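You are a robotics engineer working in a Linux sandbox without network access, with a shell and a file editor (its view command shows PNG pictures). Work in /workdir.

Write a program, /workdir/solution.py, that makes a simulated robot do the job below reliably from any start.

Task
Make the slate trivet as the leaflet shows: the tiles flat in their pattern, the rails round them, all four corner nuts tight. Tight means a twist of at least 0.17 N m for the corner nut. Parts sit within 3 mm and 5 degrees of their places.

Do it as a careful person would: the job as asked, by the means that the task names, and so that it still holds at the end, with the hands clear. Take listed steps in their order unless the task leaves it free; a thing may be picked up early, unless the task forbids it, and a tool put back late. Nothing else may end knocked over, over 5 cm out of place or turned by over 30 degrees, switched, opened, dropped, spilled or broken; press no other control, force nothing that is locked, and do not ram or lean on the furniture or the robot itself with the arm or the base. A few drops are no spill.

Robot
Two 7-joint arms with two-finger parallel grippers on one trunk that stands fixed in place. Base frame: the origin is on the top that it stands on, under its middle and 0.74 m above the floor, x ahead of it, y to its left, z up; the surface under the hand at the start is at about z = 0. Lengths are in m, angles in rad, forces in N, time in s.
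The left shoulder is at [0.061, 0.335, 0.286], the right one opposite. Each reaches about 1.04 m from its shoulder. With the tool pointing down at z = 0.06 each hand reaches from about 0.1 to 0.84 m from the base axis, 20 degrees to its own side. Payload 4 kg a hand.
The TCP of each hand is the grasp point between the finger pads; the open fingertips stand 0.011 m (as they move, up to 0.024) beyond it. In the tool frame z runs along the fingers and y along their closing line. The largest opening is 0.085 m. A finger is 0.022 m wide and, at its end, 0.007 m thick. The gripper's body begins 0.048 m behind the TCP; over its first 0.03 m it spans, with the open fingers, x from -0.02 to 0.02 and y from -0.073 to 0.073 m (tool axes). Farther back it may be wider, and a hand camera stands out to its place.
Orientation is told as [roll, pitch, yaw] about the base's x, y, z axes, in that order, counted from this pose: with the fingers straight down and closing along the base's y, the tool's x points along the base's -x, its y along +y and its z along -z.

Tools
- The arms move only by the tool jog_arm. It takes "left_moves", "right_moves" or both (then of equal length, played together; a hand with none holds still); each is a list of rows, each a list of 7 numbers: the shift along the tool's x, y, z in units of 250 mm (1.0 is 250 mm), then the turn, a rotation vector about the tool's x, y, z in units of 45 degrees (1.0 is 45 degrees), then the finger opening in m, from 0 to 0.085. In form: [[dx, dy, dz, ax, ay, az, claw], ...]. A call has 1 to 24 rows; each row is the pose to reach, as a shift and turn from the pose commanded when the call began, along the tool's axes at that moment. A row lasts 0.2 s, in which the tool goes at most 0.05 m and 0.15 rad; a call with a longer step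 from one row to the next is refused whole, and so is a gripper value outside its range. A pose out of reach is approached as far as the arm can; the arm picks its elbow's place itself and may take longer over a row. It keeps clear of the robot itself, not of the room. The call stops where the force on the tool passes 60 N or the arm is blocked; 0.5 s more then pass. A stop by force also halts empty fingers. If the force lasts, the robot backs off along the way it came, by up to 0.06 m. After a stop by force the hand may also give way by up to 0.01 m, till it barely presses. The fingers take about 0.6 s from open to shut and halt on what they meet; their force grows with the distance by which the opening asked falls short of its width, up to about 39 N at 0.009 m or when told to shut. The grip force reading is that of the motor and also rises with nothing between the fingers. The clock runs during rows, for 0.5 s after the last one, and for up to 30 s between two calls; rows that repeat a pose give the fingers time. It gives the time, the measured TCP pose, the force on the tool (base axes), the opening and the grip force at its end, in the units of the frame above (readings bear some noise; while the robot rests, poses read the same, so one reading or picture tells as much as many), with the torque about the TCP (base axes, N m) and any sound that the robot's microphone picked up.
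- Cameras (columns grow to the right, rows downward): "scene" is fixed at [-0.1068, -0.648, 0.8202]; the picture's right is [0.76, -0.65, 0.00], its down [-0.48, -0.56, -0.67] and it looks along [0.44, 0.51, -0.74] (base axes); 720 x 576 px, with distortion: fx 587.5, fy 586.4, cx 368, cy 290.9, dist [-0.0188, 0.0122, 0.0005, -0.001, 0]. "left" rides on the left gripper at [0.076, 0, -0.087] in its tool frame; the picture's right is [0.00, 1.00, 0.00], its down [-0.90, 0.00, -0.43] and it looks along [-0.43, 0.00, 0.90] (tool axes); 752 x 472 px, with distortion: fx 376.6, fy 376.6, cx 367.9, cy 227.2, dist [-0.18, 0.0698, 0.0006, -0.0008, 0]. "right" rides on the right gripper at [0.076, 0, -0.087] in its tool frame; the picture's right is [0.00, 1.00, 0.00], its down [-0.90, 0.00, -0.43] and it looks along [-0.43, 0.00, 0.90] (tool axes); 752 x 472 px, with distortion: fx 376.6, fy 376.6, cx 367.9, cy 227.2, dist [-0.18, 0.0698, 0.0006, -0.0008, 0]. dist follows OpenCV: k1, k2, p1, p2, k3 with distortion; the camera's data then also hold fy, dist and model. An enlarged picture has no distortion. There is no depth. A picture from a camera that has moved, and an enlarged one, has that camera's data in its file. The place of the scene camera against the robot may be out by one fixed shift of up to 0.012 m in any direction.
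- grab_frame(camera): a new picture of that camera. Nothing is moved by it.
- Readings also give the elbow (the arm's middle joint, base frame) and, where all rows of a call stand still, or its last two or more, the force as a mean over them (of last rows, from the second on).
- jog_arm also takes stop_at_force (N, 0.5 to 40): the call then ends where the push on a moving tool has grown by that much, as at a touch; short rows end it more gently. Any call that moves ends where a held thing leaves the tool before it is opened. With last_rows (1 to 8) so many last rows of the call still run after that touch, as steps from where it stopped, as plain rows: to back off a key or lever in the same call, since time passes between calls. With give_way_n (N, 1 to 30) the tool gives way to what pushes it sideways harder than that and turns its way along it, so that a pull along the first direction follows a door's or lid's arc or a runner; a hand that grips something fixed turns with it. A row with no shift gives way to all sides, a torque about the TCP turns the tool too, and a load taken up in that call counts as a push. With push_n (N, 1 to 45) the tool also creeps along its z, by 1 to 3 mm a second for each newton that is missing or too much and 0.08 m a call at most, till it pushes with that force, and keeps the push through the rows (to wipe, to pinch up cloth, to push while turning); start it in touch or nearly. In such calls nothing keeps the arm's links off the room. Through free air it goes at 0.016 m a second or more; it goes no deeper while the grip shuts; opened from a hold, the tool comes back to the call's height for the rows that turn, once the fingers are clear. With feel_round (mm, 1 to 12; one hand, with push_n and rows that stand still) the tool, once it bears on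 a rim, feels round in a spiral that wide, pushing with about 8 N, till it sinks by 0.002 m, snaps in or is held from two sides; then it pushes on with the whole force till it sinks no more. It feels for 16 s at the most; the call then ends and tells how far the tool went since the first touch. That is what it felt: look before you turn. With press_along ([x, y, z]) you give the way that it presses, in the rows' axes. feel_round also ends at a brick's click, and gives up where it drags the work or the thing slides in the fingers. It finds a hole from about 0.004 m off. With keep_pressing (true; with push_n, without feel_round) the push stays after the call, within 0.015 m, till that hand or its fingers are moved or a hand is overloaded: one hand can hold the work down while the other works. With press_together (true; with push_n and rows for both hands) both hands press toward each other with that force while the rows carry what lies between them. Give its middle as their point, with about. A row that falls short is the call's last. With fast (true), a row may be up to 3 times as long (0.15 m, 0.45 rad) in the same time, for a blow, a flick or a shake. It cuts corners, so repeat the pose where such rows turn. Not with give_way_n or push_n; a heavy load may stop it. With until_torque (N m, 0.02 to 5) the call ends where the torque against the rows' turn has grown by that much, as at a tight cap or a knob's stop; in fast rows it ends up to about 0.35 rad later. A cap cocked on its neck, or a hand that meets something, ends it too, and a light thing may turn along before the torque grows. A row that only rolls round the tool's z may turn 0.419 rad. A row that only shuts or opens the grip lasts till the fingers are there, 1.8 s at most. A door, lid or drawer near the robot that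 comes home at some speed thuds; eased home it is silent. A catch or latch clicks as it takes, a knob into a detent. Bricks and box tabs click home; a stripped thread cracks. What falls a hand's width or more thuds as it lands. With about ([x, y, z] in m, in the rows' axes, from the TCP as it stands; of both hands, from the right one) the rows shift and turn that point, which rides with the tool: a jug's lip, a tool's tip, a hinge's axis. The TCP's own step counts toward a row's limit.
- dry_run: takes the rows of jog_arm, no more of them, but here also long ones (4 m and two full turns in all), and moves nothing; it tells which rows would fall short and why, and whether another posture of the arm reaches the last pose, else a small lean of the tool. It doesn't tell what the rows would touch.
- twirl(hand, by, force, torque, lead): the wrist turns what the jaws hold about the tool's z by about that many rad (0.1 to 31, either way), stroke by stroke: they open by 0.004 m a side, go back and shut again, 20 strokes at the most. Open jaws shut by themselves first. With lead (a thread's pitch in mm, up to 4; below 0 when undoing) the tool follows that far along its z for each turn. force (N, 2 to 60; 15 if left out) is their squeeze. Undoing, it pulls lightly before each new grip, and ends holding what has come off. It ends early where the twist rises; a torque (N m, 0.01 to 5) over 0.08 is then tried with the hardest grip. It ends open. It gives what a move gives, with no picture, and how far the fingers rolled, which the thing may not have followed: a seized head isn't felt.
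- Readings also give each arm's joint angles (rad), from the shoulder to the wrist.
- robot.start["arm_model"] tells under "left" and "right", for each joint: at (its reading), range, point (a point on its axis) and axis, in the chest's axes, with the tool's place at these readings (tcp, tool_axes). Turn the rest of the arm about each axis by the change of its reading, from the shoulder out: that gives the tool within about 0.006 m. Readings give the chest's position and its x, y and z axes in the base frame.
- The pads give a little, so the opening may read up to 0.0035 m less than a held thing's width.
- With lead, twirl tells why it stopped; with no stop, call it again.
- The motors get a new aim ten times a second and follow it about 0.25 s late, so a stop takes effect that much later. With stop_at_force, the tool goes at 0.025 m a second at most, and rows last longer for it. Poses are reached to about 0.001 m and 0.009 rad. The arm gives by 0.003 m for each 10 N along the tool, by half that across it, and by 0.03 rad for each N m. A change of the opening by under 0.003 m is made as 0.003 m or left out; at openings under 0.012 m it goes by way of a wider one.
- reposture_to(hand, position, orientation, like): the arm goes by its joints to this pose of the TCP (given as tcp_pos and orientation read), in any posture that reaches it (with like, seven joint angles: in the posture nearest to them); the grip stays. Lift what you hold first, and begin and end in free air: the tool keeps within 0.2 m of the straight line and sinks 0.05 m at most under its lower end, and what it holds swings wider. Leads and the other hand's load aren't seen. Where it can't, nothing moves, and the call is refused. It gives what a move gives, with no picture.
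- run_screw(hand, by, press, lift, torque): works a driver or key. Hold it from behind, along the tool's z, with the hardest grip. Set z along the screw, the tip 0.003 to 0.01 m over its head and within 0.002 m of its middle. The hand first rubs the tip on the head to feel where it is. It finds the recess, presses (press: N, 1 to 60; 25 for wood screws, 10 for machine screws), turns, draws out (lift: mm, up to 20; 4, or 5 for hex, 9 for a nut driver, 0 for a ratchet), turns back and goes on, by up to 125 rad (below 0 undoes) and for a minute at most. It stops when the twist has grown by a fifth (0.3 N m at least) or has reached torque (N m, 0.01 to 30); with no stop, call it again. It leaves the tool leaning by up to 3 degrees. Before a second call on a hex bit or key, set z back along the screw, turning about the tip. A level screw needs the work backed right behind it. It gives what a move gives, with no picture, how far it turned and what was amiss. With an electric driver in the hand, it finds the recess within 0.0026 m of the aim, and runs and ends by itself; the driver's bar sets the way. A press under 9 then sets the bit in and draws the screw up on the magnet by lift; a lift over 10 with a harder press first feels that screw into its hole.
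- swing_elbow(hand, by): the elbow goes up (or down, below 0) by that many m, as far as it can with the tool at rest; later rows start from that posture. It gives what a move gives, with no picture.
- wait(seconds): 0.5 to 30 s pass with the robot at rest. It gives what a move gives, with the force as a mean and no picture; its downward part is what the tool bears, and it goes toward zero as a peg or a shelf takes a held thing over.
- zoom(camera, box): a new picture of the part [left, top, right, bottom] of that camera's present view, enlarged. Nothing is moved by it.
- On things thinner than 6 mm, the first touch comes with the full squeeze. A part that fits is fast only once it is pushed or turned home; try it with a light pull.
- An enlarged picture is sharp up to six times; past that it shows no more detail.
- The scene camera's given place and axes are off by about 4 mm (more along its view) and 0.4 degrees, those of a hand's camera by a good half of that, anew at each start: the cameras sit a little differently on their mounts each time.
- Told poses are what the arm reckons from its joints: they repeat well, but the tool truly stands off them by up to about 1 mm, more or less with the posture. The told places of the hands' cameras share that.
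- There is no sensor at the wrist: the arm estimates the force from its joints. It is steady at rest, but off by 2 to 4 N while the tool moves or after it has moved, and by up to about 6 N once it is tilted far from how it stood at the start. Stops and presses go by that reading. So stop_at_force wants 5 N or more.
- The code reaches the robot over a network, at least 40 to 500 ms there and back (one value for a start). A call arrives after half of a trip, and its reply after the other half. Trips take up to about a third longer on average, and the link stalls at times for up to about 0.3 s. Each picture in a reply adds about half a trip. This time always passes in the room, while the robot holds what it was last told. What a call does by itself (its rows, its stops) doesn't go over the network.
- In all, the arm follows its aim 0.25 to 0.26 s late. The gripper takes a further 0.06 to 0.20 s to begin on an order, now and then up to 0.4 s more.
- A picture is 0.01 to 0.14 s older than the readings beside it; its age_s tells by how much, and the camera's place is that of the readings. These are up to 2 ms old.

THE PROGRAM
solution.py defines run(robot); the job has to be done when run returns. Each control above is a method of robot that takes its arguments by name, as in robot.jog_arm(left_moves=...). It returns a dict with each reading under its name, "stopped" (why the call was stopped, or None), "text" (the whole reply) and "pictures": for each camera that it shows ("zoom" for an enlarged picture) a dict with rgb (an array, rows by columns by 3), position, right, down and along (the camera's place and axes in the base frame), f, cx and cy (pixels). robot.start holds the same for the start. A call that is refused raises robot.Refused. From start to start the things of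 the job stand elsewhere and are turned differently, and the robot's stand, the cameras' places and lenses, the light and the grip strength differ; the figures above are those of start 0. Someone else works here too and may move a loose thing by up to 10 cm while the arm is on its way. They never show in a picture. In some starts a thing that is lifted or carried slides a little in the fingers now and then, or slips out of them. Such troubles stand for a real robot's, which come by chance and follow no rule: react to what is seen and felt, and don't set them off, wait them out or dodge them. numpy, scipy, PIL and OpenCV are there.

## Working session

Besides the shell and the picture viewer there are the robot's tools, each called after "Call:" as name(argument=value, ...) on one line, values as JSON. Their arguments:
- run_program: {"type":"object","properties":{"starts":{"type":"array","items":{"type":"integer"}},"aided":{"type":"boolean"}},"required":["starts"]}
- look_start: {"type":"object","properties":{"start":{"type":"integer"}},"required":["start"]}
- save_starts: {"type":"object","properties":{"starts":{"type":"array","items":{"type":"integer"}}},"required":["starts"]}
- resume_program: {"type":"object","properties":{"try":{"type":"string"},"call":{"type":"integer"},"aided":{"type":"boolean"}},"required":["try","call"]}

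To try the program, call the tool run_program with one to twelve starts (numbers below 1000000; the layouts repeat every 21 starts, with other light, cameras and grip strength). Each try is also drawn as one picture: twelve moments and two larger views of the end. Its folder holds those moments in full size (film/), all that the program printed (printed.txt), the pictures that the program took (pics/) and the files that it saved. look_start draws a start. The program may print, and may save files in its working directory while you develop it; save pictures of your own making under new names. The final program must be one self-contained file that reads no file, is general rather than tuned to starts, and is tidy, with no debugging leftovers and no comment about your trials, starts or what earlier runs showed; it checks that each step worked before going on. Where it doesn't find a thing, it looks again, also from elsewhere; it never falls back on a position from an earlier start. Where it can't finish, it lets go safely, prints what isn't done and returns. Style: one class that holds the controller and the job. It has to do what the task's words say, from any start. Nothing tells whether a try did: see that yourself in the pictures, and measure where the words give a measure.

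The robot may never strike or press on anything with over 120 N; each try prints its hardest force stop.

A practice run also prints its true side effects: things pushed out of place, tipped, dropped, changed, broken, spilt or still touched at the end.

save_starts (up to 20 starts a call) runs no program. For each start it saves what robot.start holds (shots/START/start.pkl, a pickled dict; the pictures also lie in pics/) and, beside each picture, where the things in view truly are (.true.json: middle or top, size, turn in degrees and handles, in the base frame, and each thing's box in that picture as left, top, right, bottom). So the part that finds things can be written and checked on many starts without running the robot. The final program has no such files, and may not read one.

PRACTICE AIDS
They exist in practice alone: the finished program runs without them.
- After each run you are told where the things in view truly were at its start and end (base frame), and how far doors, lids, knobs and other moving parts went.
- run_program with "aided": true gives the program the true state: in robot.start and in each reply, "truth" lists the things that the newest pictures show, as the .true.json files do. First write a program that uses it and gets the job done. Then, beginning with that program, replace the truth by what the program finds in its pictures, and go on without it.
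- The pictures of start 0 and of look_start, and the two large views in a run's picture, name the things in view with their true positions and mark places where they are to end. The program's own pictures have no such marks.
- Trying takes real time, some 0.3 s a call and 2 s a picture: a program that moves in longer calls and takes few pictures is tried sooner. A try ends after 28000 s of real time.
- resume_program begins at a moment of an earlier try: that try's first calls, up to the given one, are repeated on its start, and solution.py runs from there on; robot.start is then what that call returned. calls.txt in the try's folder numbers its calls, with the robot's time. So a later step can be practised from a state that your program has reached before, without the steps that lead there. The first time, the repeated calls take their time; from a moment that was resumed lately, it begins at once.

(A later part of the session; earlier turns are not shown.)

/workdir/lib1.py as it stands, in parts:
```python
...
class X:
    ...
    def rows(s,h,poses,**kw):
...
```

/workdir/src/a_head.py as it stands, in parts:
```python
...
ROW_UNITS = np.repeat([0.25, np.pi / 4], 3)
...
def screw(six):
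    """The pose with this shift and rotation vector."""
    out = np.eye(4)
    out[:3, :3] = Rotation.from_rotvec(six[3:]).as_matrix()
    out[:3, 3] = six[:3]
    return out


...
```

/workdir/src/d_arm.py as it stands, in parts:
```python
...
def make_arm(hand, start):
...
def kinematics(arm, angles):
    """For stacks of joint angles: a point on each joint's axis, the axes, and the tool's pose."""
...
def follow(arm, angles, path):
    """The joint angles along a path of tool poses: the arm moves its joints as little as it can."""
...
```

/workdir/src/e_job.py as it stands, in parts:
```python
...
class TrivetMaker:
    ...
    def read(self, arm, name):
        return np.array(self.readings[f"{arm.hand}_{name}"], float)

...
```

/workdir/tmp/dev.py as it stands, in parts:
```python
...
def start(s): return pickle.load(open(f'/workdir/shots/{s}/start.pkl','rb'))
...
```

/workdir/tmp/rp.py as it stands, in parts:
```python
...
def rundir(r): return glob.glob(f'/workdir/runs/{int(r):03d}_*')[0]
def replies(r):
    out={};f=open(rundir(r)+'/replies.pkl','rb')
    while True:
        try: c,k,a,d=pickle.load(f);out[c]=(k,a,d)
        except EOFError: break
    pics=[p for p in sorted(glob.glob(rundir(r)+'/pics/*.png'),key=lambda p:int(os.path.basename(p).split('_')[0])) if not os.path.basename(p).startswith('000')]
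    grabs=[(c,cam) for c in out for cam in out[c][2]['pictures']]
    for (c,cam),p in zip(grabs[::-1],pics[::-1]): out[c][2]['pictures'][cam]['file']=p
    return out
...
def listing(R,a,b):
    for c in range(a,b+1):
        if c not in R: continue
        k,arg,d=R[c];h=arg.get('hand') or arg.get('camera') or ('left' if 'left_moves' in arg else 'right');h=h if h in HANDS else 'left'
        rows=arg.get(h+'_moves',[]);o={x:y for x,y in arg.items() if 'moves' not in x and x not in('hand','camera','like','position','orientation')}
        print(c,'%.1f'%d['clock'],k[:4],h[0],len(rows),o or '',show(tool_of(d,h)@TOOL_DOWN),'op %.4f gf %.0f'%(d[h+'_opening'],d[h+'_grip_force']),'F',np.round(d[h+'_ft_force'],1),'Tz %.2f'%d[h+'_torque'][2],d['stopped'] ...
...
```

```bash
cd /workdir; python - <<'P'
p='tmp/rp.py';s=open(p).read()
s=s.replace("try: c,k,a,d=pickle.load(f);out[c]=(k,a,d)","try: c,k,a,d=pickle.load(f);last={**last,**d};out[c]=(k,a,last)").replace("out={};f=open(rundir(r)","out={};last={};f=open(rundir(r)")
open(p,'w').write(s)
P
python tmp/rp.py 17 33 63; python tmp/rp.py 17 418 531
```

```text
33 93.5 jog_ l 2  [238.8 -56.3 99.4 | -0.29 0.11 76.20] op 0.0563 gf 0 F [-0.5  1.9 -0.6] Tz -0.03  
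34 93.5 grab l 0  [238.8 -56.3 99.4 | -0.29 0.11 76.20] op 0.0563 gf 0 F [-0.5  1.9 -0.6] Tz -0.03  ['046_left.png']
35 95.2 jog_ l 2  [238.5 -55.5 50.7 | 0.17 -0.34 77.18] op 0.0424 gf 0 F [-0.5  2.3  1.3] Tz -0.04  
36 97.6 jog_ l 5 {'stop_at_force': 8} [239.0 -55.8 30.1 | -0.29 0.11 77.18] op 0.0429 gf 1 F [1.6 1.2 2.7] Tz -0.03  
37 98.7 jog_ l 1  [238.7 -56.8 32.0 | 0.11 0.40 77.01] op 0.0000 gf 18 F [0.7 1.5 8.2] Tz -0.12  
38 100.3 jog_ l 1  [238.4 -56.6 32.1 | 0.40 0.29 77.12] op 0.0419 gf 0 F [0.1 1.4 0.1] Tz -0.20  
39 101.4 wait r 0 {'seconds': 0.5} [459.0 -328.6 381.1 | -0.23 0.11 111.78] op 0.0851 gf 0 F [-0.2 -0.9 -0.9] Tz 0.02  
40 102.4 jog_ l 2  [239.4 -56.1 82.1 | 0.11 0.52 77.18] op 0.0419 gf 0 F [ 0.3  0.9 -1.1] Tz -0.20  
41 103.7 jog_ l 2  [239.3 -55.3 98.7 | -0.11 0.00 77.01] op 0.0560 gf 0 F [0.2 1.1 0.8] Tz -0.09  
42 103.7 grab l 0  [239.3 -55.3 98.7 | -0.11 0.00 77.01] op 0.0560 gf 0 F [0.2 1.1 0.8] Tz -0.09  ['056_left.png']
43 105.5 wait r 0 {'seconds': 0.5} [459.0 -328.6 381.1 | -0.23 0.11 111.78] op 0.0851 gf 0 F [-0.2 -0.9 -0.8] Tz 0.01  
44 107.7 jog_ l 7  [305.7 -22.2 201.0 | 0.17 0.23 125.31] op 0.0848 gf 0 F [0.2 0.4 0. ] Tz -0.17  
45 107.7 grab l 0  [305.7 -22.2 201.0 | 0.17 0.23 125.31] op 0.0848 gf 0 F [0.2 0.4 0. ] Tz -0.17  ['059_left.png']
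46 111.3 jog_ l 4  [183.2 -82.6 198.9 | -0.40 -0.29 106.57] op 0.0848 gf 0 F [1.3 2.6 1. ] Tz -0.01  
47 111.3 grab l 0  [183.2 -82.6 198.9 | -0.40 -0.29 106.57] op 0.0848 gf 0 F [1.3 2.6 1. ] Tz -0.01  ['062_left.png']
48 116.2 jog_ l 12  [306.8 -21.4 198.9 | 0.29 -0.29 -166.44] op 0.0848 gf 0 F [-0.3  2.5  0.8] Tz -0.16  
49 116.2 grab l 0  [306.8 -21.4 198.9 | 0.29 -0.29 -166.44] op 0.0848 gf 0 F [-0.3  2.5  0.8] Tz -0.16  ['064_left.png']
50 119.8 jog_ l 4  [231.4 84.2 201.4 | -0.11 0.11 -165.99] op 0.0848 gf 0 F [ 0.5  1.1 -1.5] Tz -0.06  
51 119.8 grab l 0  [231.4 84.2 201.4 | -0.11 0.11 -165.99] op 0.0848 gf 0 F [ 0.5  1.1 -1.5] Tz -0.06  ['067_left.png']
52 124.5 jog_ l 9  [298.6 113.0 98.2 | -0.11 0.17 -102.50] op 0.0560 gf 0 F [-0.5  1.7  2.9] Tz -0.01  
53 124.5 grab l 0  [298.6 113.0 98.2 | -0.11 0.17 -102.50] op 0.0560 gf 0 F [-0.5  1.7  2.9] Tz -0.01  ['069_left.png']
54 126.4 jog_ l 2  [298.4 112.6 51.2 | 0.00 0.00 -102.73] op 0.0419 gf 0 F [-0.5  2.5  0.2] Tz -0.05  
55 128.0 jog_ l 5 {'stop_at_force': 8} [298.9 112.3 28.4 | 0.00 0.00 -102.62] op 0.0419 gf 0 F [0.2 2.8 0.6] Tz 0.03  
56 129.4 jog_ l 1  [298.9 112.2 28.4 | -0.00 0.11 -102.73] op 0.0259 gf 22 F [-0.1  2.6  1.1] Tz -0.10  
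57 131.0 jog_ l 5  [363.7 54.9 92.0 | 0.00 -0.11 -93.28] op 0.0259 gf 22 F [-1.8  1.7  1. ] Tz -0.09  
58 131.0 grab l 0  [363.7 54.9 92.0 | 0.00 -0.11 -93.28] op 0.0259 gf 22 F [-1.8  1.7  1. ] Tz -0.09  ['075_left.png']
59 132.1 jog_ l 1  [365.2 54.2 83.5 | 0.00 -0.11 -92.82] op 0.0259 gf 22 F [1.  0.7 0.9] Tz -0.03  
60 134.2 jog_ l 7 {'stop_at_force': 8} [364.7 54.3 50.1 | -0.40 -0.29 -92.82] op 0.0259 gf 22 F [-1.1  2.1  0.4] Tz -0.04  
61 135.3 jog_ l 1  [365.0 54.2 50.3 | -0.52 -0.11 -92.82] op 0.0333 gf 0 F [-1.1  2.1  0.8] Tz -0.02  
62 136.3 jog_ l 2  [364.5 54.5 120.9 | -0.40 -0.11 -92.82] op 0.0333 gf 0 F [-0.3  2.3 -1.6] Tz 0.00  
63 136.3 grab l 0  [364.5 54.5 120.9 | -0.40 -0.11 -92.82] op 0.0333 gf 0 F [-0.3  2.3 -1.6] Tz 0.00  ['081_left.png']
418 586.1 jog_ l 4  [442.6 -191.8 101.2 | -0.52 -0.23 -177.39] op 0.0563 gf 0 F [ 0.4  1.6 -1.6] Tz -0.02  
419 586.1 grab l 0  [442.6 -191.8 101.2 | -0.52 -0.23 -177.39] op 0.0563 gf 0 F [ 0.4  1.6 -1.6] Tz -0.02  ['463_left.png']
420 587.4 jog_ l 2  [449.3 -191.1 53.4 | 0.40 0.11 -177.50] op 0.0424 gf 0 F [-0.5  1.9  1.1] Tz 0.03  
421 589.0 jog_ l 5 {'stop_at_force': 8} [448.5 -192.2 32.9 | 0.00 0.00 -177.50] op 0.0424 gf 0 F [-0.3  0.8  0.6] Tz -0.07  
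422 590.0 jog_ l 1  [448.7 -191.7 32.8 | -0.11 0.00 -177.50] op 0.0259 gf 22 F [-0.7  0.7  0.8] Tz -0.14  
423 591.3 jog_ l 4  [447.7 -124.8 97.2 | 0.29 0.23 177.22] op 0.0259 gf 22 F [ 1.4  0.9 -0.6] Tz -0.18  
424 591.3 grab l 0  [447.7 -124.8 97.2 | 0.29 0.23 177.22] op 0.0259 gf 22 F [ 1.4  0.9 -0.6] Tz -0.18  ['468_left.png']
425 592.4 jog_ l 1  [449.7 -125.1 86.0 | 0.00 0.00 177.73] op 0.0259 gf 22 F [ 1.   1.8 -0.6] Tz 0.00  
426 593.1 jog_ l 1  [449.8 -125.5 87.7 | -0.11 0.00 177.22] op 0.0259 gf 21 F [ 0.9  2.6 -0.1] Tz -0.15  
427 593.9 jog_ l 1  [448.6 -125.8 86.2 | -0.11 0.00 177.22] op 0.0259 gf 21 F [0.6 1.4 0.9] Tz -0.20  
428 594.7 jog_ l 1  [449.1 -124.4 87.4 | 0.17 -0.52 177.73] op 0.0259 gf 22 F [ 2.   2.  -0.1] Tz -0.11  
429 596.3 jog_ l 6 {'stop_at_force': 8} [449.9 -125.7 73.5 | -0.11 0.00 177.62] op 0.0259 gf 22 F [1.5 0.6 2.8] Tz 0.00 stopped in row 5 (left hand): the force on the tool changed by as much as was asked; the commanded pose now lies on the row's line, as far along as the tool got 
430 597.1 jog_ l 1  [448.6 -124.2 86.4 | 0.29 0.23 177.22] op 0.0259 gf 22 F [ 1.2 -0.4  0.4] Tz -0.09  
431 598.1 wait r 0 {'seconds': 0.5} [86.5 -728.3 150.3 | -0.29 -0.23 -151.60] op 0.0141 gf 0 F [-0.1 -0.6 -1.1] Tz 0.08  
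432 598.9 jog_ l 1  [449.1 -125.5 96.0 | 0.40 0.29 177.22] op 0.0259 gf 22 F [ 0.   0.6 -1.1] Tz -0.03  
433 600.6 repo r 0  [84.0 -662.8 205.8 | -0.00 -0.11 -165.47] op 0.0141 gf 0 F [ 0.  -1.1 -0.7] Tz 0.01  
434 601.4 jog_ l 1  [449.0 -124.9 97.2 | -0.11 0.00 177.62] op 0.0259 gf 22 F [-0.4  1.1 -1.3] Tz -0.01  
435 601.4 grab l 0  [449.0 -124.9 97.2 | -0.11 0.00 177.62] op 0.0259 gf 22 F [-0.4  1.1 -1.3] Tz -0.01  ['480_left.png']
436 602.3 jog_ l 1  [449.1 -126.4 87.1 | 0.29 -0.29 177.73] op 0.0259 gf 22 F [-1.3  1.4  0.9] Tz -0.08  
437 603.1 jog_ l 1  [448.8 -125.5 88.0 | 0.11 0.00 177.27] op 0.0259 gf 21 F [-1.   2.3  0.7] Tz -0.10  
438 603.8 jog_ l 1  [448.2 -126.0 86.2 | 0.11 -0.11 177.79] op 0.0259 gf 22 F [-1.   1.8  1.1] Tz -0.09  
439 604.6 jog_ l 1  [449.5 -125.5 87.2 | 0.11 -0.11 177.39] op 0.0259 gf 22 F [-1.1  2.   0.5] Tz -0.06  
440 606.4 jog_ l 6 {'stop_at_force': 8} [448.8 -125.6 60.0 | 0.00 0.11 177.67] op 0.0259 gf 22 F [-1.3  3.4  3.4] Tz -0.17  
441 607.8 jog_ l 1  [448.9 -125.9 59.1 | 0.00 0.11 177.67] op 0.0333 gf 0 F [-0.7  2.6  1.3] Tz -0.05  
442 608.8 jog_ l 2  [448.2 -125.6 129.0 | 0.11 0.11 177.79] op 0.0333 gf 0 F [ 0.6  2.1 -2. ] Tz -0.07  
443 608.8 grab l 0  [448.2 -125.6 129.0 | 0.11 0.11 177.79] op 0.0333 gf 0 F [ 0.6  2.1 -2. ] Tz -0.07  ['488_left.png']
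444 611.6 jog_ l 10  [467.3 199.0 102.4 | 0.11 -0.23 -176.70] op 0.0560 gf 0 F [ 1.2  1.5 -0.2] Tz -0.03  
445 611.6 grab l 0  [467.3 199.0 102.4 | 0.11 -0.23 -176.70] op 0.0560 gf 0 F [ 1.2  1.5 -0.2] Tz -0.03  ['490_left.png']
446 612.9 jog_ l 2  [467.6 198.5 53.2 | -0.40 0.00 -175.67] op 0.0419 gf 0 F [0.8 0.9 0.2] Tz 0.11  
447 614.4 jog_ l 5 {'stop_at_force': 8} [467.7 198.9 32.0 | 0.11 0.29 -176.18] op 0.0419 gf 0 F [0.9 2.3 0.7] Tz 0.06  
448 615.6 jog_ l 1  [467.7 198.8 31.8 | 0.11 0.29 -176.18] op 0.0259 gf 22 F [0.7 2.6 0.7] Tz 0.06  
449 617.0 jog_ l 4  [461.0 124.9 95.3 | 0.29 -0.17 177.50] op 0.0259 gf 22 F [1.1 2.7 0. ] Tz -0.04  
450 617.0 grab l 0  [461.0 124.9 95.3 | 0.29 -0.17 177.50] op 0.0259 gf 22 F [1.1 2.7 0. ] Tz -0.04  ['495_left.png']
451 617.9 jog_ l 1  [461.6 124.2 85.9 | 0.00 -0.40 176.99] op 0.0259 gf 22 F [ 0.3  1.1 -0.9] Tz -0.11  
452 618.7 jog_ l 1  [462.0 123.5 87.1 | -0.23 0.17 176.99] op 0.0259 gf 22 F [ 0.7  1.3 -0.7] Tz -0.06  
453 620.4 jog_ l 6 {'stop_at_force': 8} [462.3 123.8 56.8 | 0.11 -0.29 177.10] op 0.0259 gf 22 F [1.4 0.7 1.4] Tz -0.09  
454 621.4 jog_ l 1  [462.4 123.8 57.3 | 0.11 -0.29 177.10] op 0.0333 gf 0 F [1.7 0.6 1. ] Tz -0.05  
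455 623.1 jog_ l 2  [462.4 123.1 126.3 | 0.11 -0.29 177.10] op 0.0333 gf 0 F [ 2.4 -0.2  0.8] Tz 0.00  
456 623.1 grab l 0  [462.4 123.1 126.3 | 0.11 -0.29 177.10] op 0.0333 gf 0 F [ 2.4 -0.2  0.8] Tz 0.00  ['501_left.png']
457 624.9 jog_ l 4  [466.4 266.2 96.9 | 0.00 0.00 -179.91] op 0.0541 gf 0 F [-0.6  0.   1.5] Tz -0.04  
458 624.9 grab l 0  [466.4 266.2 96.9 | 0.00 0.00 -179.91] op 0.0541 gf 0 F [-0.6  0.   1.5] Tz -0.04  ['503_left.png']
459 626.1 jog_ l 2  [464.4 266.4 47.4 | -0.11 -0.11 -179.91] op 0.0400 gf 0 F [0.1 1.8 1.6] Tz -0.06  
460 627.7 jog_ l 5 {'stop_at_force': 8} [465.2 266.2 25.8 | -0.11 0.00 -179.91] op 0.0400 gf 0 F [0.3 1.5 1.2] Tz 0.05  
461 628.7 jog_ l 1  [465.2 266.2 25.9 | -0.11 0.00 -179.91] op 0.0232 gf 22 F [0.5 1.6 1.3] Tz 0.04  
462 630.8 jog_ l 7  [368.4 129.1 90.6 | -0.17 -0.11 -165.01] op 0.0232 gf 22 F [ 0.5  2.4 -0.7] Tz -0.12  
463 630.8 grab l 0  [368.4 129.1 90.6 | -0.17 -0.11 -165.01] op 0.0232 gf 22 F [ 0.5  2.4 -0.7] Tz -0.12  ['509_left.png']
464 632.5 jog_ l 1  [369.6 127.9 79.9 | 0.29 0.52 -164.50] op 0.0232 gf 22 F [-1.1  2.6 -0.2] Tz 0.15  
465 634.0 jog_ l 1  [369.0 129.6 78.5 | -0.11 -0.11 -165.01] op 0.0232 gf 22 F [0.1 1.7 0.5] Tz -0.10  
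466 634.8 jog_ l 1  [368.3 128.2 79.2 | 0.40 0.00 -164.50] op 0.0232 gf 22 F [-0.3  2.5  0. ] Tz -0.02  
467 635.6 jog_ l 1  [369.6 128.4 79.4 | -0.11 -0.11 -165.13] op 0.0232 gf 22 F [-0.7  1.8 -0.2] Tz 0.03  
468 636.7 jog_ l 3 {'stop_at_force': 6} [369.8 128.7 74.7 | -0.11 0.00 -165.13] op 0.0232 gf 22 F [-1.   0.7  1. ] Tz -0.11 stopped in row 3 (left hand): the force on the tool changed by as much as was asked; the commanded pose now lies on the row's line, as far along as the tool got 
469 637.5 jog_ l 1  [368.3 128.5 79.2 | 0.40 0.11 -164.61] op 0.0232 gf 22 F [ 0.   1.3 -1.1] Tz -0.02  
470 638.5 wait r 0 {'seconds': 0.5} [83.8 -663.4 205.5 | -0.11 0.00 -165.47] op 0.0141 gf 0 F [-0.1 -1.1 -0.5] Tz 0.00  
471 639.3 jog_ l 1  [368.2 128.5 89.2 | 0.40 0.11 -164.61] op 0.0232 gf 21 F [-0.2  1.6 -1.2] Tz -0.08  
472 640.1 jog_ l 1  [369.2 128.9 89.0 | 0.40 0.11 -164.61] op 0.0232 gf 22 F [-0.3  1.8 -0.7] Tz -0.12  
473 640.1 grab l 0  [369.2 128.9 89.0 | 0.40 0.11 -164.61] op 0.0232 gf 22 F [-0.3  1.8 -0.7] Tz -0.12  ['519_left.png']
474 641.0 jog_ l 1  [368.5 128.3 78.7 | -0.23 0.52 -164.61] op 0.0232 gf 22 F [0.1 1.3 0.4] Tz -0.02  
475 641.8 jog_ l 1  [369.7 129.2 78.5 | 0.40 0.11 -165.07] op 0.0232 gf 22 F [-0.1  0.9  0.3] Tz 0.06  
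476 642.7 jog_ l 1  [368.7 128.4 78.5 | -0.23 0.40 -164.61] op 0.0232 gf 22 F [0.3 0.5 0.6] Tz -0.12  
477 643.4 jog_ l 1  [369.2 127.8 80.1 | -0.11 0.17 -164.73] op 0.0232 gf 22 F [ 0.5  0.8 -0.2] Tz -0.10  
478 644.7 jog_ l 4 {'stop_at_force': 6} [368.9 128.3 74.6 | 0.29 0.29 -164.84] op 0.0232 gf 22 F [0.4 0.8 1.8] Tz 0.18 stopped in row 3 (left hand): the force on the tool changed by as much as was asked; the commanded pose now lies on the row's line, as far along as the tool got 
479 645.4 jog_ l 1  [370.0 128.3 79.7 | 0.11 0.40 -164.78] op 0.0232 gf 22 F [ 2.1  1.  -0.3] Tz -0.06  
480 646.5 wait r 0 {'seconds': 0.5} [83.9 -663.4 205.5 | -0.11 0.00 -165.47] op 0.0141 gf 0 F [-0.1 -1.  -0.6] Tz 0.00  
481 647.2 jog_ l 1  [370.0 128.3 87.3 | -0.11 0.29 -164.73] op 0.0232 gf 21 F [ 2.8  0.1 -1.2] Tz -0.10  
482 648.0 jog_ l 1  [368.7 128.8 88.5 | -0.11 0.29 -164.73] op 0.0232 gf 21 F [ 3.3  0.6 -0.2] Tz -0.03  
483 648.0 grab l 0  [368.7 128.8 88.5 | -0.11 0.29 -164.73] op 0.0232 gf 21 F [ 3.3  0.6 -0.2] Tz -0.03  ['529_left.png']
484 649.0 jog_ l 1  [368.2 127.9 78.4 | 0.29 0.40 -164.67] op 0.0232 gf 22 F [ 2.5  1.6 -0.9] Tz 0.00  
485 650.4 jog_ l 3 {'stop_at_force': 6} [367.8 128.2 67.6 | 0.29 0.29 -164.73] op 0.0232 gf 22 F [1.7 2.7 0.4] Tz 0.01 stopped in row 3 (left hand): the force on the tool changed by as much as was asked; the commanded pose now lies on the row's line, as far along as the tool got 
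486 651.3 jog_ l 1  [369.1 127.7 67.7 | 0.29 0.29 -164.73] op 0.0304 gf 0 F [ 1.1  2.5 -1.1] Tz 0.11  
487 652.3 jog_ l 2  [368.5 128.2 138.1 | 0.52 0.40 -164.73] op 0.0304 gf 0 F [0.8 3.5 1.3] Tz 0.10  
488 652.3 grab l 0  [368.5 128.2 138.1 | 0.52 0.40 -164.73] op 0.0304 gf 0 F [0.8 3.5 1.3] Tz 0.10  ['534_left.png']
489 654.7 jog_ l 8  [369.4 128.7 103.1 | -0.29 0.00 -109.89] op 0.0352 gf 0 F [-1.   1.   0.7] Tz 0.12  
490 654.7 grab l 0  [369.4 128.7 103.1 | -0.29 0.00 -109.89] op 0.0352 gf 0 F [-1.   1.   0.7] Tz 0.12  ['536_left.png']
491 655.7 jog_ l 1  [367.3 129.2 85.2 | -0.29 0.00 -110.01] op 0.0352 gf 0 F [-0.3  1.2  0.7] Tz 0.05  
492 657.2 jog_ l 5 {'stop_at_force': 8} [368.8 129.3 63.9 | 0.17 0.11 -110.12] op 0.0352 gf 0 F [1.  3.1 1.6] Tz -0.21  
493 658.0 jog_ l 1  [368.0 128.9 64.4 | 0.00 -0.29 -110.12] op 0.0352 gf 0 F [0.  2.9 1.2] Tz -0.13  
494 662.0 jog_ l 12  [368.4 128.5 63.5 | -0.17 0.00 21.08] op 0.0227 gf 22 F [1.2 2.6 1.3] Tz -0.09  
495 670.1 jog_ l 24  [368.1 128.4 63.7 | -0.29 0.00 20.51] op 0.0232 gf 21 F [0.2 3.6 0.7] Tz -0.03  
496 677.9 jog_ l 24  [367.8 128.5 63.8 | -0.23 -0.11 20.80] op 0.0232 gf 22 F [-0.2  1.9  1. ] Tz -0.11  
497 686.1 jog_ l 24  [368.0 128.6 63.6 | -0.29 0.00 20.80] op 0.0227 gf 22 F [-0.2  0.5  0.3] Tz 0.05  
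498 694.0 jog_ l 24  [367.9 128.5 62.9 | -0.17 0.00 21.03] op 0.0232 gf 22 F [-0.2  1.9  0.1] Tz 0.05  
499 702.0 jog_ l 24  [367.4 128.4 63.1 | -0.17 0.23 20.40] op 0.0232 gf 22 F [-2.6 -1.   1.9] Tz 0.05  
500 710.2 jog_ l 24  [367.4 128.4 63.4 | -0.23 -0.11 20.80] op 0.0232 gf 22 F [-1.6  0.4  0.7] Tz -0.03  
501 718.2 jog_ l 24  [367.7 128.5 63.1 | -0.11 0.00 20.80] op 0.0232 gf 22 F [0.1 2.9 0.3] Tz 0.11  
502 726.2 jog_ l 24  [367.3 128.1 63.9 | -0.11 -0.11 20.80] op 0.0232 gf 22 F [-3.2  0.1  4.2] Tz 0.05  
503 734.3 jog_ l 24  [368.4 128.7 64.1 | -0.29 -0.11 20.80] op 0.0248 gf 22 F [-1.2  4.   3.7] Tz 0.11  
504 742.3 jog_ l 24  [368.6 128.7 64.3 | -0.17 -0.17 21.08] op 0.0248 gf 22 F [-1.4  3.1  4.3] Tz 0.00  
505 750.3 jog_ l 24  [368.3 128.6 64.6 | -0.34 -0.06 20.91] op 0.0248 gf 22 F [-1.6  2.6  4.3] Tz -0.02  
506 758.3 jog_ l 24  [368.6 128.8 64.5 | -0.23 0.00 20.91] op 0.0248 gf 22 F [-2.2  2.9  2.2] Tz 0.10  
507 766.4 jog_ l 24  [368.4 128.8 64.5 | -0.40 0.00 20.68] op 0.0248 gf 21 F [-2.8  2.8  2.5] Tz 0.15  
508 769.3 jog_ l 11  [368.2 128.8 63.2 | 0.29 0.11 135.50] op 0.0352 gf 0 F [0.5 2.8 0.2] Tz 0.00  
509 780.8 twir l 0 {'by': 3.0, 'torque': 0.22, 'force': 40, 'lead': 1.0} [367.8 128.4 63.3 | 0.17 0.00 131.72] op 0.0355 gf 0 F [ 0.7  1.1 -1. ] Tz 0.12 the twist at the wrist rose to the torque asked for 
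510 781.6 jog_ l 1  [367.8 128.4 63.2 | 0.17 0.00 131.72] op 0.0355 gf 0 F [ 0.7  1.1 -1. ] Tz 0.12  
511 782.6 jog_ l 2  [368.1 128.3 103.7 | 0.17 0.00 131.72] op 0.0355 gf 0 F [ 0.1  0.7 -1. ] Tz -0.01  
512 782.6 grab l 0  [368.1 128.3 103.7 | 0.17 0.00 131.72] op 0.0355 gf 0 F [ 0.1  0.7 -1. ] Tz -0.01  ['561_left.png']
513 783.8 wait r 0 {'seconds': 0.5} [83.9 -663.4 205.5 | -0.11 0.00 -165.47] op 0.0141 gf 0 F [-0.6 -1.3 -0.6] Tz 0.00  
514 784.6 jog_ l 1  [367.9 128.4 139.9 | 0.11 0.11 131.72] op 0.0355 gf 0 F [ 2.3  0.3 -1.5] Tz -0.04  
515 787.0 repo l 0  [373.5 204.1 161.5 | 0.00 0.00 131.61] op 0.0355 gf 0 F [ 0.1  1.5 -2.3] Tz -0.09  
516 790.8 jog_ l 16  [368.1 129.0 104.1 | -0.11 -0.11 -109.78] op 0.0355 gf 0 F [-0.6  4.5 -0.7] Tz 0.04  
517 790.8 grab l 0  [368.1 129.0 104.1 | -0.11 -0.11 -109.78] op 0.0355 gf 0 F [-0.6  4.5 -0.7] Tz 0.04  ['567_left.png']
518 791.9 jog_ l 1  [367.3 128.9 83.8 | 0.11 0.29 -109.89] op 0.0355 gf 0 F [ 0.   2.4 -0.9] Tz 0.02  
519 793.2 jog_ l 4 {'stop_at_force': 8} [367.3 128.9 64.5 | -0.23 -0.11 -110.52] op 0.0355 gf 0 F [0.5 1.2 0.7] Tz 0.09  
520 794.0 jog_ l 1  [366.9 128.9 64.6 | 0.52 -0.11 -110.01] op 0.0355 gf 0 F [0.6 1.9 0.4] Tz -0.01  
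521 794.8 jog_ l 1  [367.3 128.7 63.8 | -0.23 -0.11 -110.01] op 0.0355 gf 0 F [0.9 2.3 0.9] Tz -0.02  
522 799.0 jog_ l 12  [367.3 128.3 64.5 | 0.00 0.11 20.91] op 0.0248 gf 22 F [-2.3  2.1  3.7] Tz -0.11  
523 807.4 jog_ l 24  [367.3 128.2 64.4 | 0.23 0.00 20.68] op 0.0248 gf 22 F [-1.5  3.   3.7] Tz 0.11  
524 815.5 jog_ l 24  [367.1 128.3 64.3 | 0.00 0.11 20.68] op 0.0248 gf 22 F [-2.4  0.9  2.5] Tz 0.03  
525 823.2 jog_ l 24  [367.6 128.4 64.2 | 0.11 -0.11 21.08] op 0.0248 gf 22 F [-0.8  2.6  1.5] Tz 0.10  
526 831.0 jog_ l 24  [367.3 128.3 64.2 | 0.23 0.11 20.97] op 0.0248 gf 21 F [-3.   2.6  2.4] Tz 0.05  
527 834.0 jog_ l 11  [367.6 128.4 63.0 | 0.11 -0.11 135.91] op 0.0352 gf 0 F [-0.1  1.   0. ] Tz -0.06  
528 846.1 twir l 0 {'by': 3.0, 'torque': 0.22, 'force': 40, 'lead': 1.0} [367.6 128.6 62.7 | 0.11 -0.23 130.29] op 0.0365 gf 0 F [-0.1  1.4 -0.6] Tz 0.02 the twist at the wrist rose to the torque asked for 
529 846.9 jog_ l 1  [367.6 128.6 62.7 | 0.11 -0.23 130.29] op 0.0365 gf 0 F [-0.2  1.2 -0.6] Tz 0.02  
530 847.9 jog_ l 2  [367.4 128.6 103.2 | 0.11 -0.23 130.29] op 0.0365 gf 0 F [0.6 2.5 0.5] Tz -0.15  
531 847.9 grab l 0  [367.4 128.6 103.2 | 0.11 -0.23 130.29] op 0.0365 gf 0 F [0.6 2.5 0.5] Tz -0.15  ['582_left.png']
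```

```bash
cd /workdir; cat > tmp/an1.py <<'P'
exec(open('/workdir/tmp/rp.py').read())
R=replies(17);s=start(1);arm=make_arm('left',s)
for c in list(range(423,443))+list(range(462,488)):
    k,a,d=R[c]
    if 'left_moves' not in a: continue
    p=R[c-1][2];q0=np.array(p['left_joint angles']);q1=np.array(d['left_joint angles'])
    T=kinematics(arm,q0)[2];rows=np.array(a['left_moves'])
    q=follow(arm,q0,[T@screw(r[:6]*ROW_UNITS) for r in rows]+[T@screw(rows[-1,:6]*ROW_UNITS)])[-1]
    print(c,len(rows),'cmd',np.round((q-q0)*1000,1),'got',np.round((q1-q0)*1000),'diff',np.round((q1-q)*1000,1),'S' if d['stopped'] else '')
for c in (502,503,509): print(R[c][2]['text'])
P
python tmp/an1.py
```

```text
423 4 cmd [ -55.  -207.2  -16.4  237.2   37.4  -33.2  162. ] got [ -56. -213.  -22.  246.   45.  -46.  156.] diff [ -1.   -5.8  -5.6   8.8   7.6 -12.8  -6. ] 
425 1 cmd [-2.8 20.1 -0.6 -7.5 -3.  -6.1 -1.4] got [-3. 23.  0. -7. -3. -7. -6.] diff [-0.2  2.9  0.6  0.5  0.  -0.9 -4.6] 
426 1 cmd [-0.4 -1.7 -1.5 -1.   0.8  2.4  3.9] got [ 0. -3. -2. -2.  3.  4.  7.] diff [ 0.4 -1.3 -0.5 -1.   2.2  1.6  3.1] 
427 1 cmd [-0.6 -1.3 -0.5  4.6 -2.5 -4.5 -1.9] got [ 1.  1.  0.  2. -1. -4. -1.] diff [ 1.6  2.3  0.5 -2.6  1.5  0.5  0.9] 
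428 1 cmd [-2.6 -2.  -0.2  0.5 -2.1  0.1 -0.5] got [-8. -1. -4. -2. -6.  5.  1.] diff [-5.4  1.  -3.8 -2.5 -3.9  4.9  1.5] 
429 6 cmd [  4.7  37.4  -1.8  23.7  -1.3 -65.1   3.5] got [  7.  21.   0.   9.   2. -29.  -5.] diff [  2.3 -16.4   1.8 -14.7   3.3  36.1  -8.5] S
430 1 cmd [ -0.8 -20.1   0.3  -6.4   2.3  24.8   1.7] got [ -2. -27.  -1.   8.   5.   8.   7.] diff [ -1.2  -6.9  -1.3  14.4   2.7 -16.8   5.3] 
432 1 cmd [  0.5 -11.    1.5  -8.    2.   18.9  -1.7] got [  0. -11.   1.  -9.   3.  21.  -2.] diff [-0.5 -0.  -0.5 -1.   1.   2.1 -0.3] 
434 1 cmd [  0.9   4.1   2.6 -14.1   1.   17.2  -5.9] got [  2.   5.   4. -14.   0.  20. -10.] diff [ 1.1  0.9  1.4  0.1 -1.   2.8 -4.1] 
436 1 cmd [ -2.   12.   -3.9  10.4  -4.8 -24.5   3.5] got [ -6.  14.  -7.   5.  -7. -21.   5.] diff [-4.   2.  -3.1 -5.4 -2.2  3.5  1.5] 
437 1 cmd [ 3.6 -1.8  2.2  4.2  3.5 -3.2 -1.1] got [ 4. -3.  3.  4.  5. -4.  2.] diff [ 0.4 -1.2  0.8 -0.2  1.5 -0.8  3.1] 
438 1 cmd [ 0.2  2.1  0.8 -1.1 -2.  -0.1 -4.7] got [ 2.  3.  0.  2. -1. -2. -9.] diff [ 1.8  0.9 -0.8  3.1  1.  -1.9 -4.3] 
439 1 cmd [-0.8 -1.2 -0.4 -0.7  1.2  1.   3.1] got [-4. -1. -1. -2.  1.  2.  9.] diff [-3.2  0.2 -0.6 -1.3 -0.2  1.   5.9] 
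440 6 cmd [  0.5  36.9  -3.9  24.4  -7.2 -61.6   0.6] got [  4.  35.  -2.  24.  -5. -59.  -4.] diff [ 3.5 -1.9  1.9 -0.4  2.2  2.6 -4.6] 
441 1 cmd [0. 0. 0. 0. 0. 0. 0.] got [ 0.  1. -2.  0.  0. -2.  0.] diff [ 0.  1. -2.  0.  0. -2.  0.] 
442 2 cmd [  3.2 -86.2  11.9 -66.6  15.2 152.  -12.5] got [  1. -89.   9. -63.  18. 148. -15.] diff [-2.2 -2.8 -2.9  3.6  2.8 -4.  -2.5] 
462 7 cmd [ 519.6 -197.3  126.6   90.7  -29.   123.  -643.5] got [ 532. -197.  142.   94.  -40.  124. -630.] diff [ 12.4   0.3  15.4   3.3 -11.    1.   13.5] 
464 1 cmd [-11.4  24.1 -12.9  14.  -17.7 -43.8  12.4] got [ -5.  21. -11.  17. -16. -51.   6.] diff [ 6.4 -3.1  1.9  3.   1.7 -7.2 -6.4] 
465 1 cmd [-8.5  3.4 -5.3 -3.7 -2.   7.3 10. ] got [-11.   5.  -5.  -5.   2.   9.  12.] diff [-2.5  1.6  0.3 -1.3  4.   1.7  2. ] 
466 1 cmd [ 1.9 -3.1 -0.   3.  -2.6 -5.2 -3.4] got [ 0. -5. -2.  5. -7. -7. -4.] diff [-1.9 -1.9 -2.   2.  -4.4 -1.8 -0.6] 
467 1 cmd [ 3.   2.1  2.6 -3.7  5.3  3.9 -0.7] got [  2.   5.   2. -10.   7.  12.   0.] diff [-1.   2.9 -0.6 -6.3  1.7  8.1  0.7] 
468 3 cmd [-13.1  29.8 -16.5  18.7 -20.5 -53.8  12.6] got [ -3.  11.  -3.   5.  -4. -14.   6.] diff [ 10.1 -18.8  13.5 -13.7  16.5  39.8  -6.6] S
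469 1 cmd [  2.8 -12.9   3.4   2.2   0.2   6.9  -5.9] got [  0. -16.   0.   7.  -3.   0.  -6.] diff [-2.8 -3.1 -3.4  4.8 -3.2 -6.9 -0.1] 
471 1 cmd [  8.8 -22.   10.6  -8.8  11.4  30.7 -10.2] got [  8. -25.  10.  -9.  12.  32. -10.] diff [-0.8 -3.  -0.6 -0.2  0.6  1.3  0.2] 
472 1 cmd [ 1.4  3.1  1.7 -5.8  3.6  6.5 -0.7] got [-3.  2.  0. -1.  0.  0.  2.] diff [-4.4 -1.1 -1.7  4.8 -3.6 -6.5  2.7] 
474 1 cmd [  1.3  24.5  -5.    6.4  -4.6 -28.6   2.1] got [ 14.  24.   2.   8.   0. -32. -11.] diff [ 12.7  -0.5   7.    1.6   4.6  -3.4 -13.1] 
475 1 cmd [-12.1  -1.   -7.3  -0.5  -5.1   0.2  13.2] got [-25.  -1. -16.   0.  -9.  -1.  28.] diff [-12.9   0.   -8.7   0.5  -3.9  -1.2  14.8] 
476 1 cmd [ 14.1   0.4   8.7  -2.2   5.7   4.3 -16.3] got [ 21.   1.  14.  -1.   9.   3. -24.] diff [ 6.9  0.6  5.3  1.2  3.3 -1.3 -7.7] 
477 1 cmd [-9.1 -2.2 -5.8  1.  -3.8 -1.5 10.6] got [-3. -1. -2. -6.  0.  9.  1.] diff [ 6.1  1.2  3.8 -7.   3.8 10.5 -9.6] 
478 4 cmd [-16.9  32.8 -18.9  17.2 -18.6 -53.9  19.6] got [-12.   8. -12.  13. -11. -26.  14.] diff [  4.9 -24.8   6.9  -4.2   7.6  27.9  -5.6] S
479 1 cmd [ 7.9 -8.4  8.4 -6.7  8.1 18.1 -9. ] got [  8.  -8.   9. -11.   9.  19.  -8.] diff [ 0.1  0.4  0.6 -4.3  0.9  0.9  1. ] 
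481 1 cmd [  7.1 -18.    8.4  -7.2   9.1  25.1  -8. ] got [  5. -17.   7.  -9.   9.  25.  -7.] diff [-2.1  1.  -1.4 -1.8 -0.1 -0.1  1. ] 
482 1 cmd [-0.8 -6.3 -0.7  3.5 -0.4  0.4  1.5] got [ 4. -4.  1.  4.  1.  3. -2.] diff [ 4.8  2.3  1.7  0.5  1.4  2.6 -3.5] 
484 1 cmd [-11.6  21.9 -13.7  11.5 -16.  -36.4  13.7] got [-14.  18. -15.  16. -17. -41.  16.] diff [-2.4 -3.9 -1.3  4.5 -1.  -4.6  2.3] 
485 3 cmd [-13.5  34.7 -15.5   7.5 -15.3 -39.   14.6] got [-11.  26. -14.   8. -12. -35.  11.] diff [ 2.5 -8.7  1.5  0.5  3.3  4.  -3.6] S
486 1 cmd [0. 0. 0. 0. 0. 0. 0.] got [-1.  2.  1. -3.  0.  3.  0.] diff [-1.  2.  1. -3.  0.  3.  0.] 
487 2 cmd [  60.2 -151.2   69.   -73.9   76.9  222.9  -68.8] got [  54. -155.   60.  -72.   82.  220.  -74.] diff [-6.2 -3.8 -9.   1.9  5.1 -2.9 -5.2] 
clock: 726.2
left_tcp_pos: [0.3673, 0.1281, 0.0639]
left_orientation: [-0.002, -0.002, 0.363]
left_ft_force: [-3.2, 0.1, 4.2]
left_torque: [-0.16, 0.12, 0.05]
left_opening: 0.0232
left_grip_force: 21.8
left_joint angles: [-0.051, 0.763, -0.932, 2.079, 0.915, 0.778, 1.312]
left_elbow: [0.3458, 0.3519, 0.5929]
right_tcp_pos: [0.0839, -0.6635, 0.2054]
right_orientation: [-0.002, 0.0, -2.888]
right_ft_force: [-0.2, -1.2, -0.4]
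right_torque: [0.12, -0.1, 0.0]
right_opening: 0.0141
right_grip_force: 0.1
right_joint angles: [-1.843, 0.218, -0.405, 1.995, 0.105, 0.951, 1.639]
right_elbow: [0.03, -0.4139, 0.6969]
left joints allow a turn about the tool's z of: [2.094, -6.283]
chest position: [-0.0, -0.0001, 0.2858]
chest axes: [[1.0, 0.0, 0.0], [0.0, 1.0, 0.0], [0.0, 0.0, 1.0]]
clock: 734.3
left_tcp_pos: [0.3684, 0.1287, 0.0641]
left_orientation: [-0.005, -0.002, 0.363]
left_ft_force: [-1.2, 4.0, 3.7]
left_torque: [-0.71, 0.08, 0.11]
left_opening: 0.0248
left_grip_force: 21.6
left_joint angles: [-0.105, 0.822, -1.033, 2.077, 0.993, 0.848, 1.244]
left_elbow: [0.3619, 0.3699, 0.576]
right_tcp_pos: [0.0839, -0.6635, 0.2054]
right_orientation: [-0.002, 0.0, -2.888]
right_ft_force: [-0.2, -1.3, -0.5]
right_torque: [0.12, -0.09, 0.0]
right_opening: 0.0141
right_grip_force: 0.0
right_joint angles: [-1.843, 0.218, -0.405, 1.995, 0.105, 0.951, 1.639]
right_elbow: [0.03, -0.4139, 0.6969]
left joints allow a turn about the tool's z of: [2.094, -6.283]
chest position: [-0.0, -0.0001, 0.2858]
chest axes: [[1.0, 0.0, 0.0], [0.0, 1.0, 0.0], [0.0, 0.0, 1.0]]
clock: 780.8
left_tcp_pos: [0.3678, 0.1284, 0.0633]
left_orientation: [0.003, 0.0, 2.299]
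left_ft_force: [0.7, 1.1, -1.0]
left_mean force: [0.72, 1.1, -0.86]
left_torque: [-0.35, 0.29, 0.12]
left_opening: 0.0355
left_grip_force: 0.0
left_joint angles: [0.202, 0.607, -0.515, 2.082, 0.529, 0.583, -0.248]
left_elbow: [0.294, 0.288, 0.633]
right_tcp_pos: [0.0838, -0.6634, 0.2055]
right_orientation: [-0.002, 0.0, -2.888]
right_ft_force: [-0.6, -1.3, -0.5]
right_mean force: [-0.49, -1.4, -0.55]
right_torque: [0.13, -0.15, -0.01]
right_opening: 0.0141
right_grip_force: 0.0
right_joint angles: [-1.843, 0.216, -0.405, 1.995, 0.105, 0.951, 1.639]
right_elbow: [0.0309, -0.4132, 0.6969]
chest position: [-0.0, -0.0001, 0.2858]
chest axes: [[1.0, 0.0, 0.0], [0.0, 1.0, 0.0], [0.0, 0.0, 1.0]]
fingers rolled: 0.017
strokes: 2
stopped: the twist at the wrist rose to the torque asked for
```

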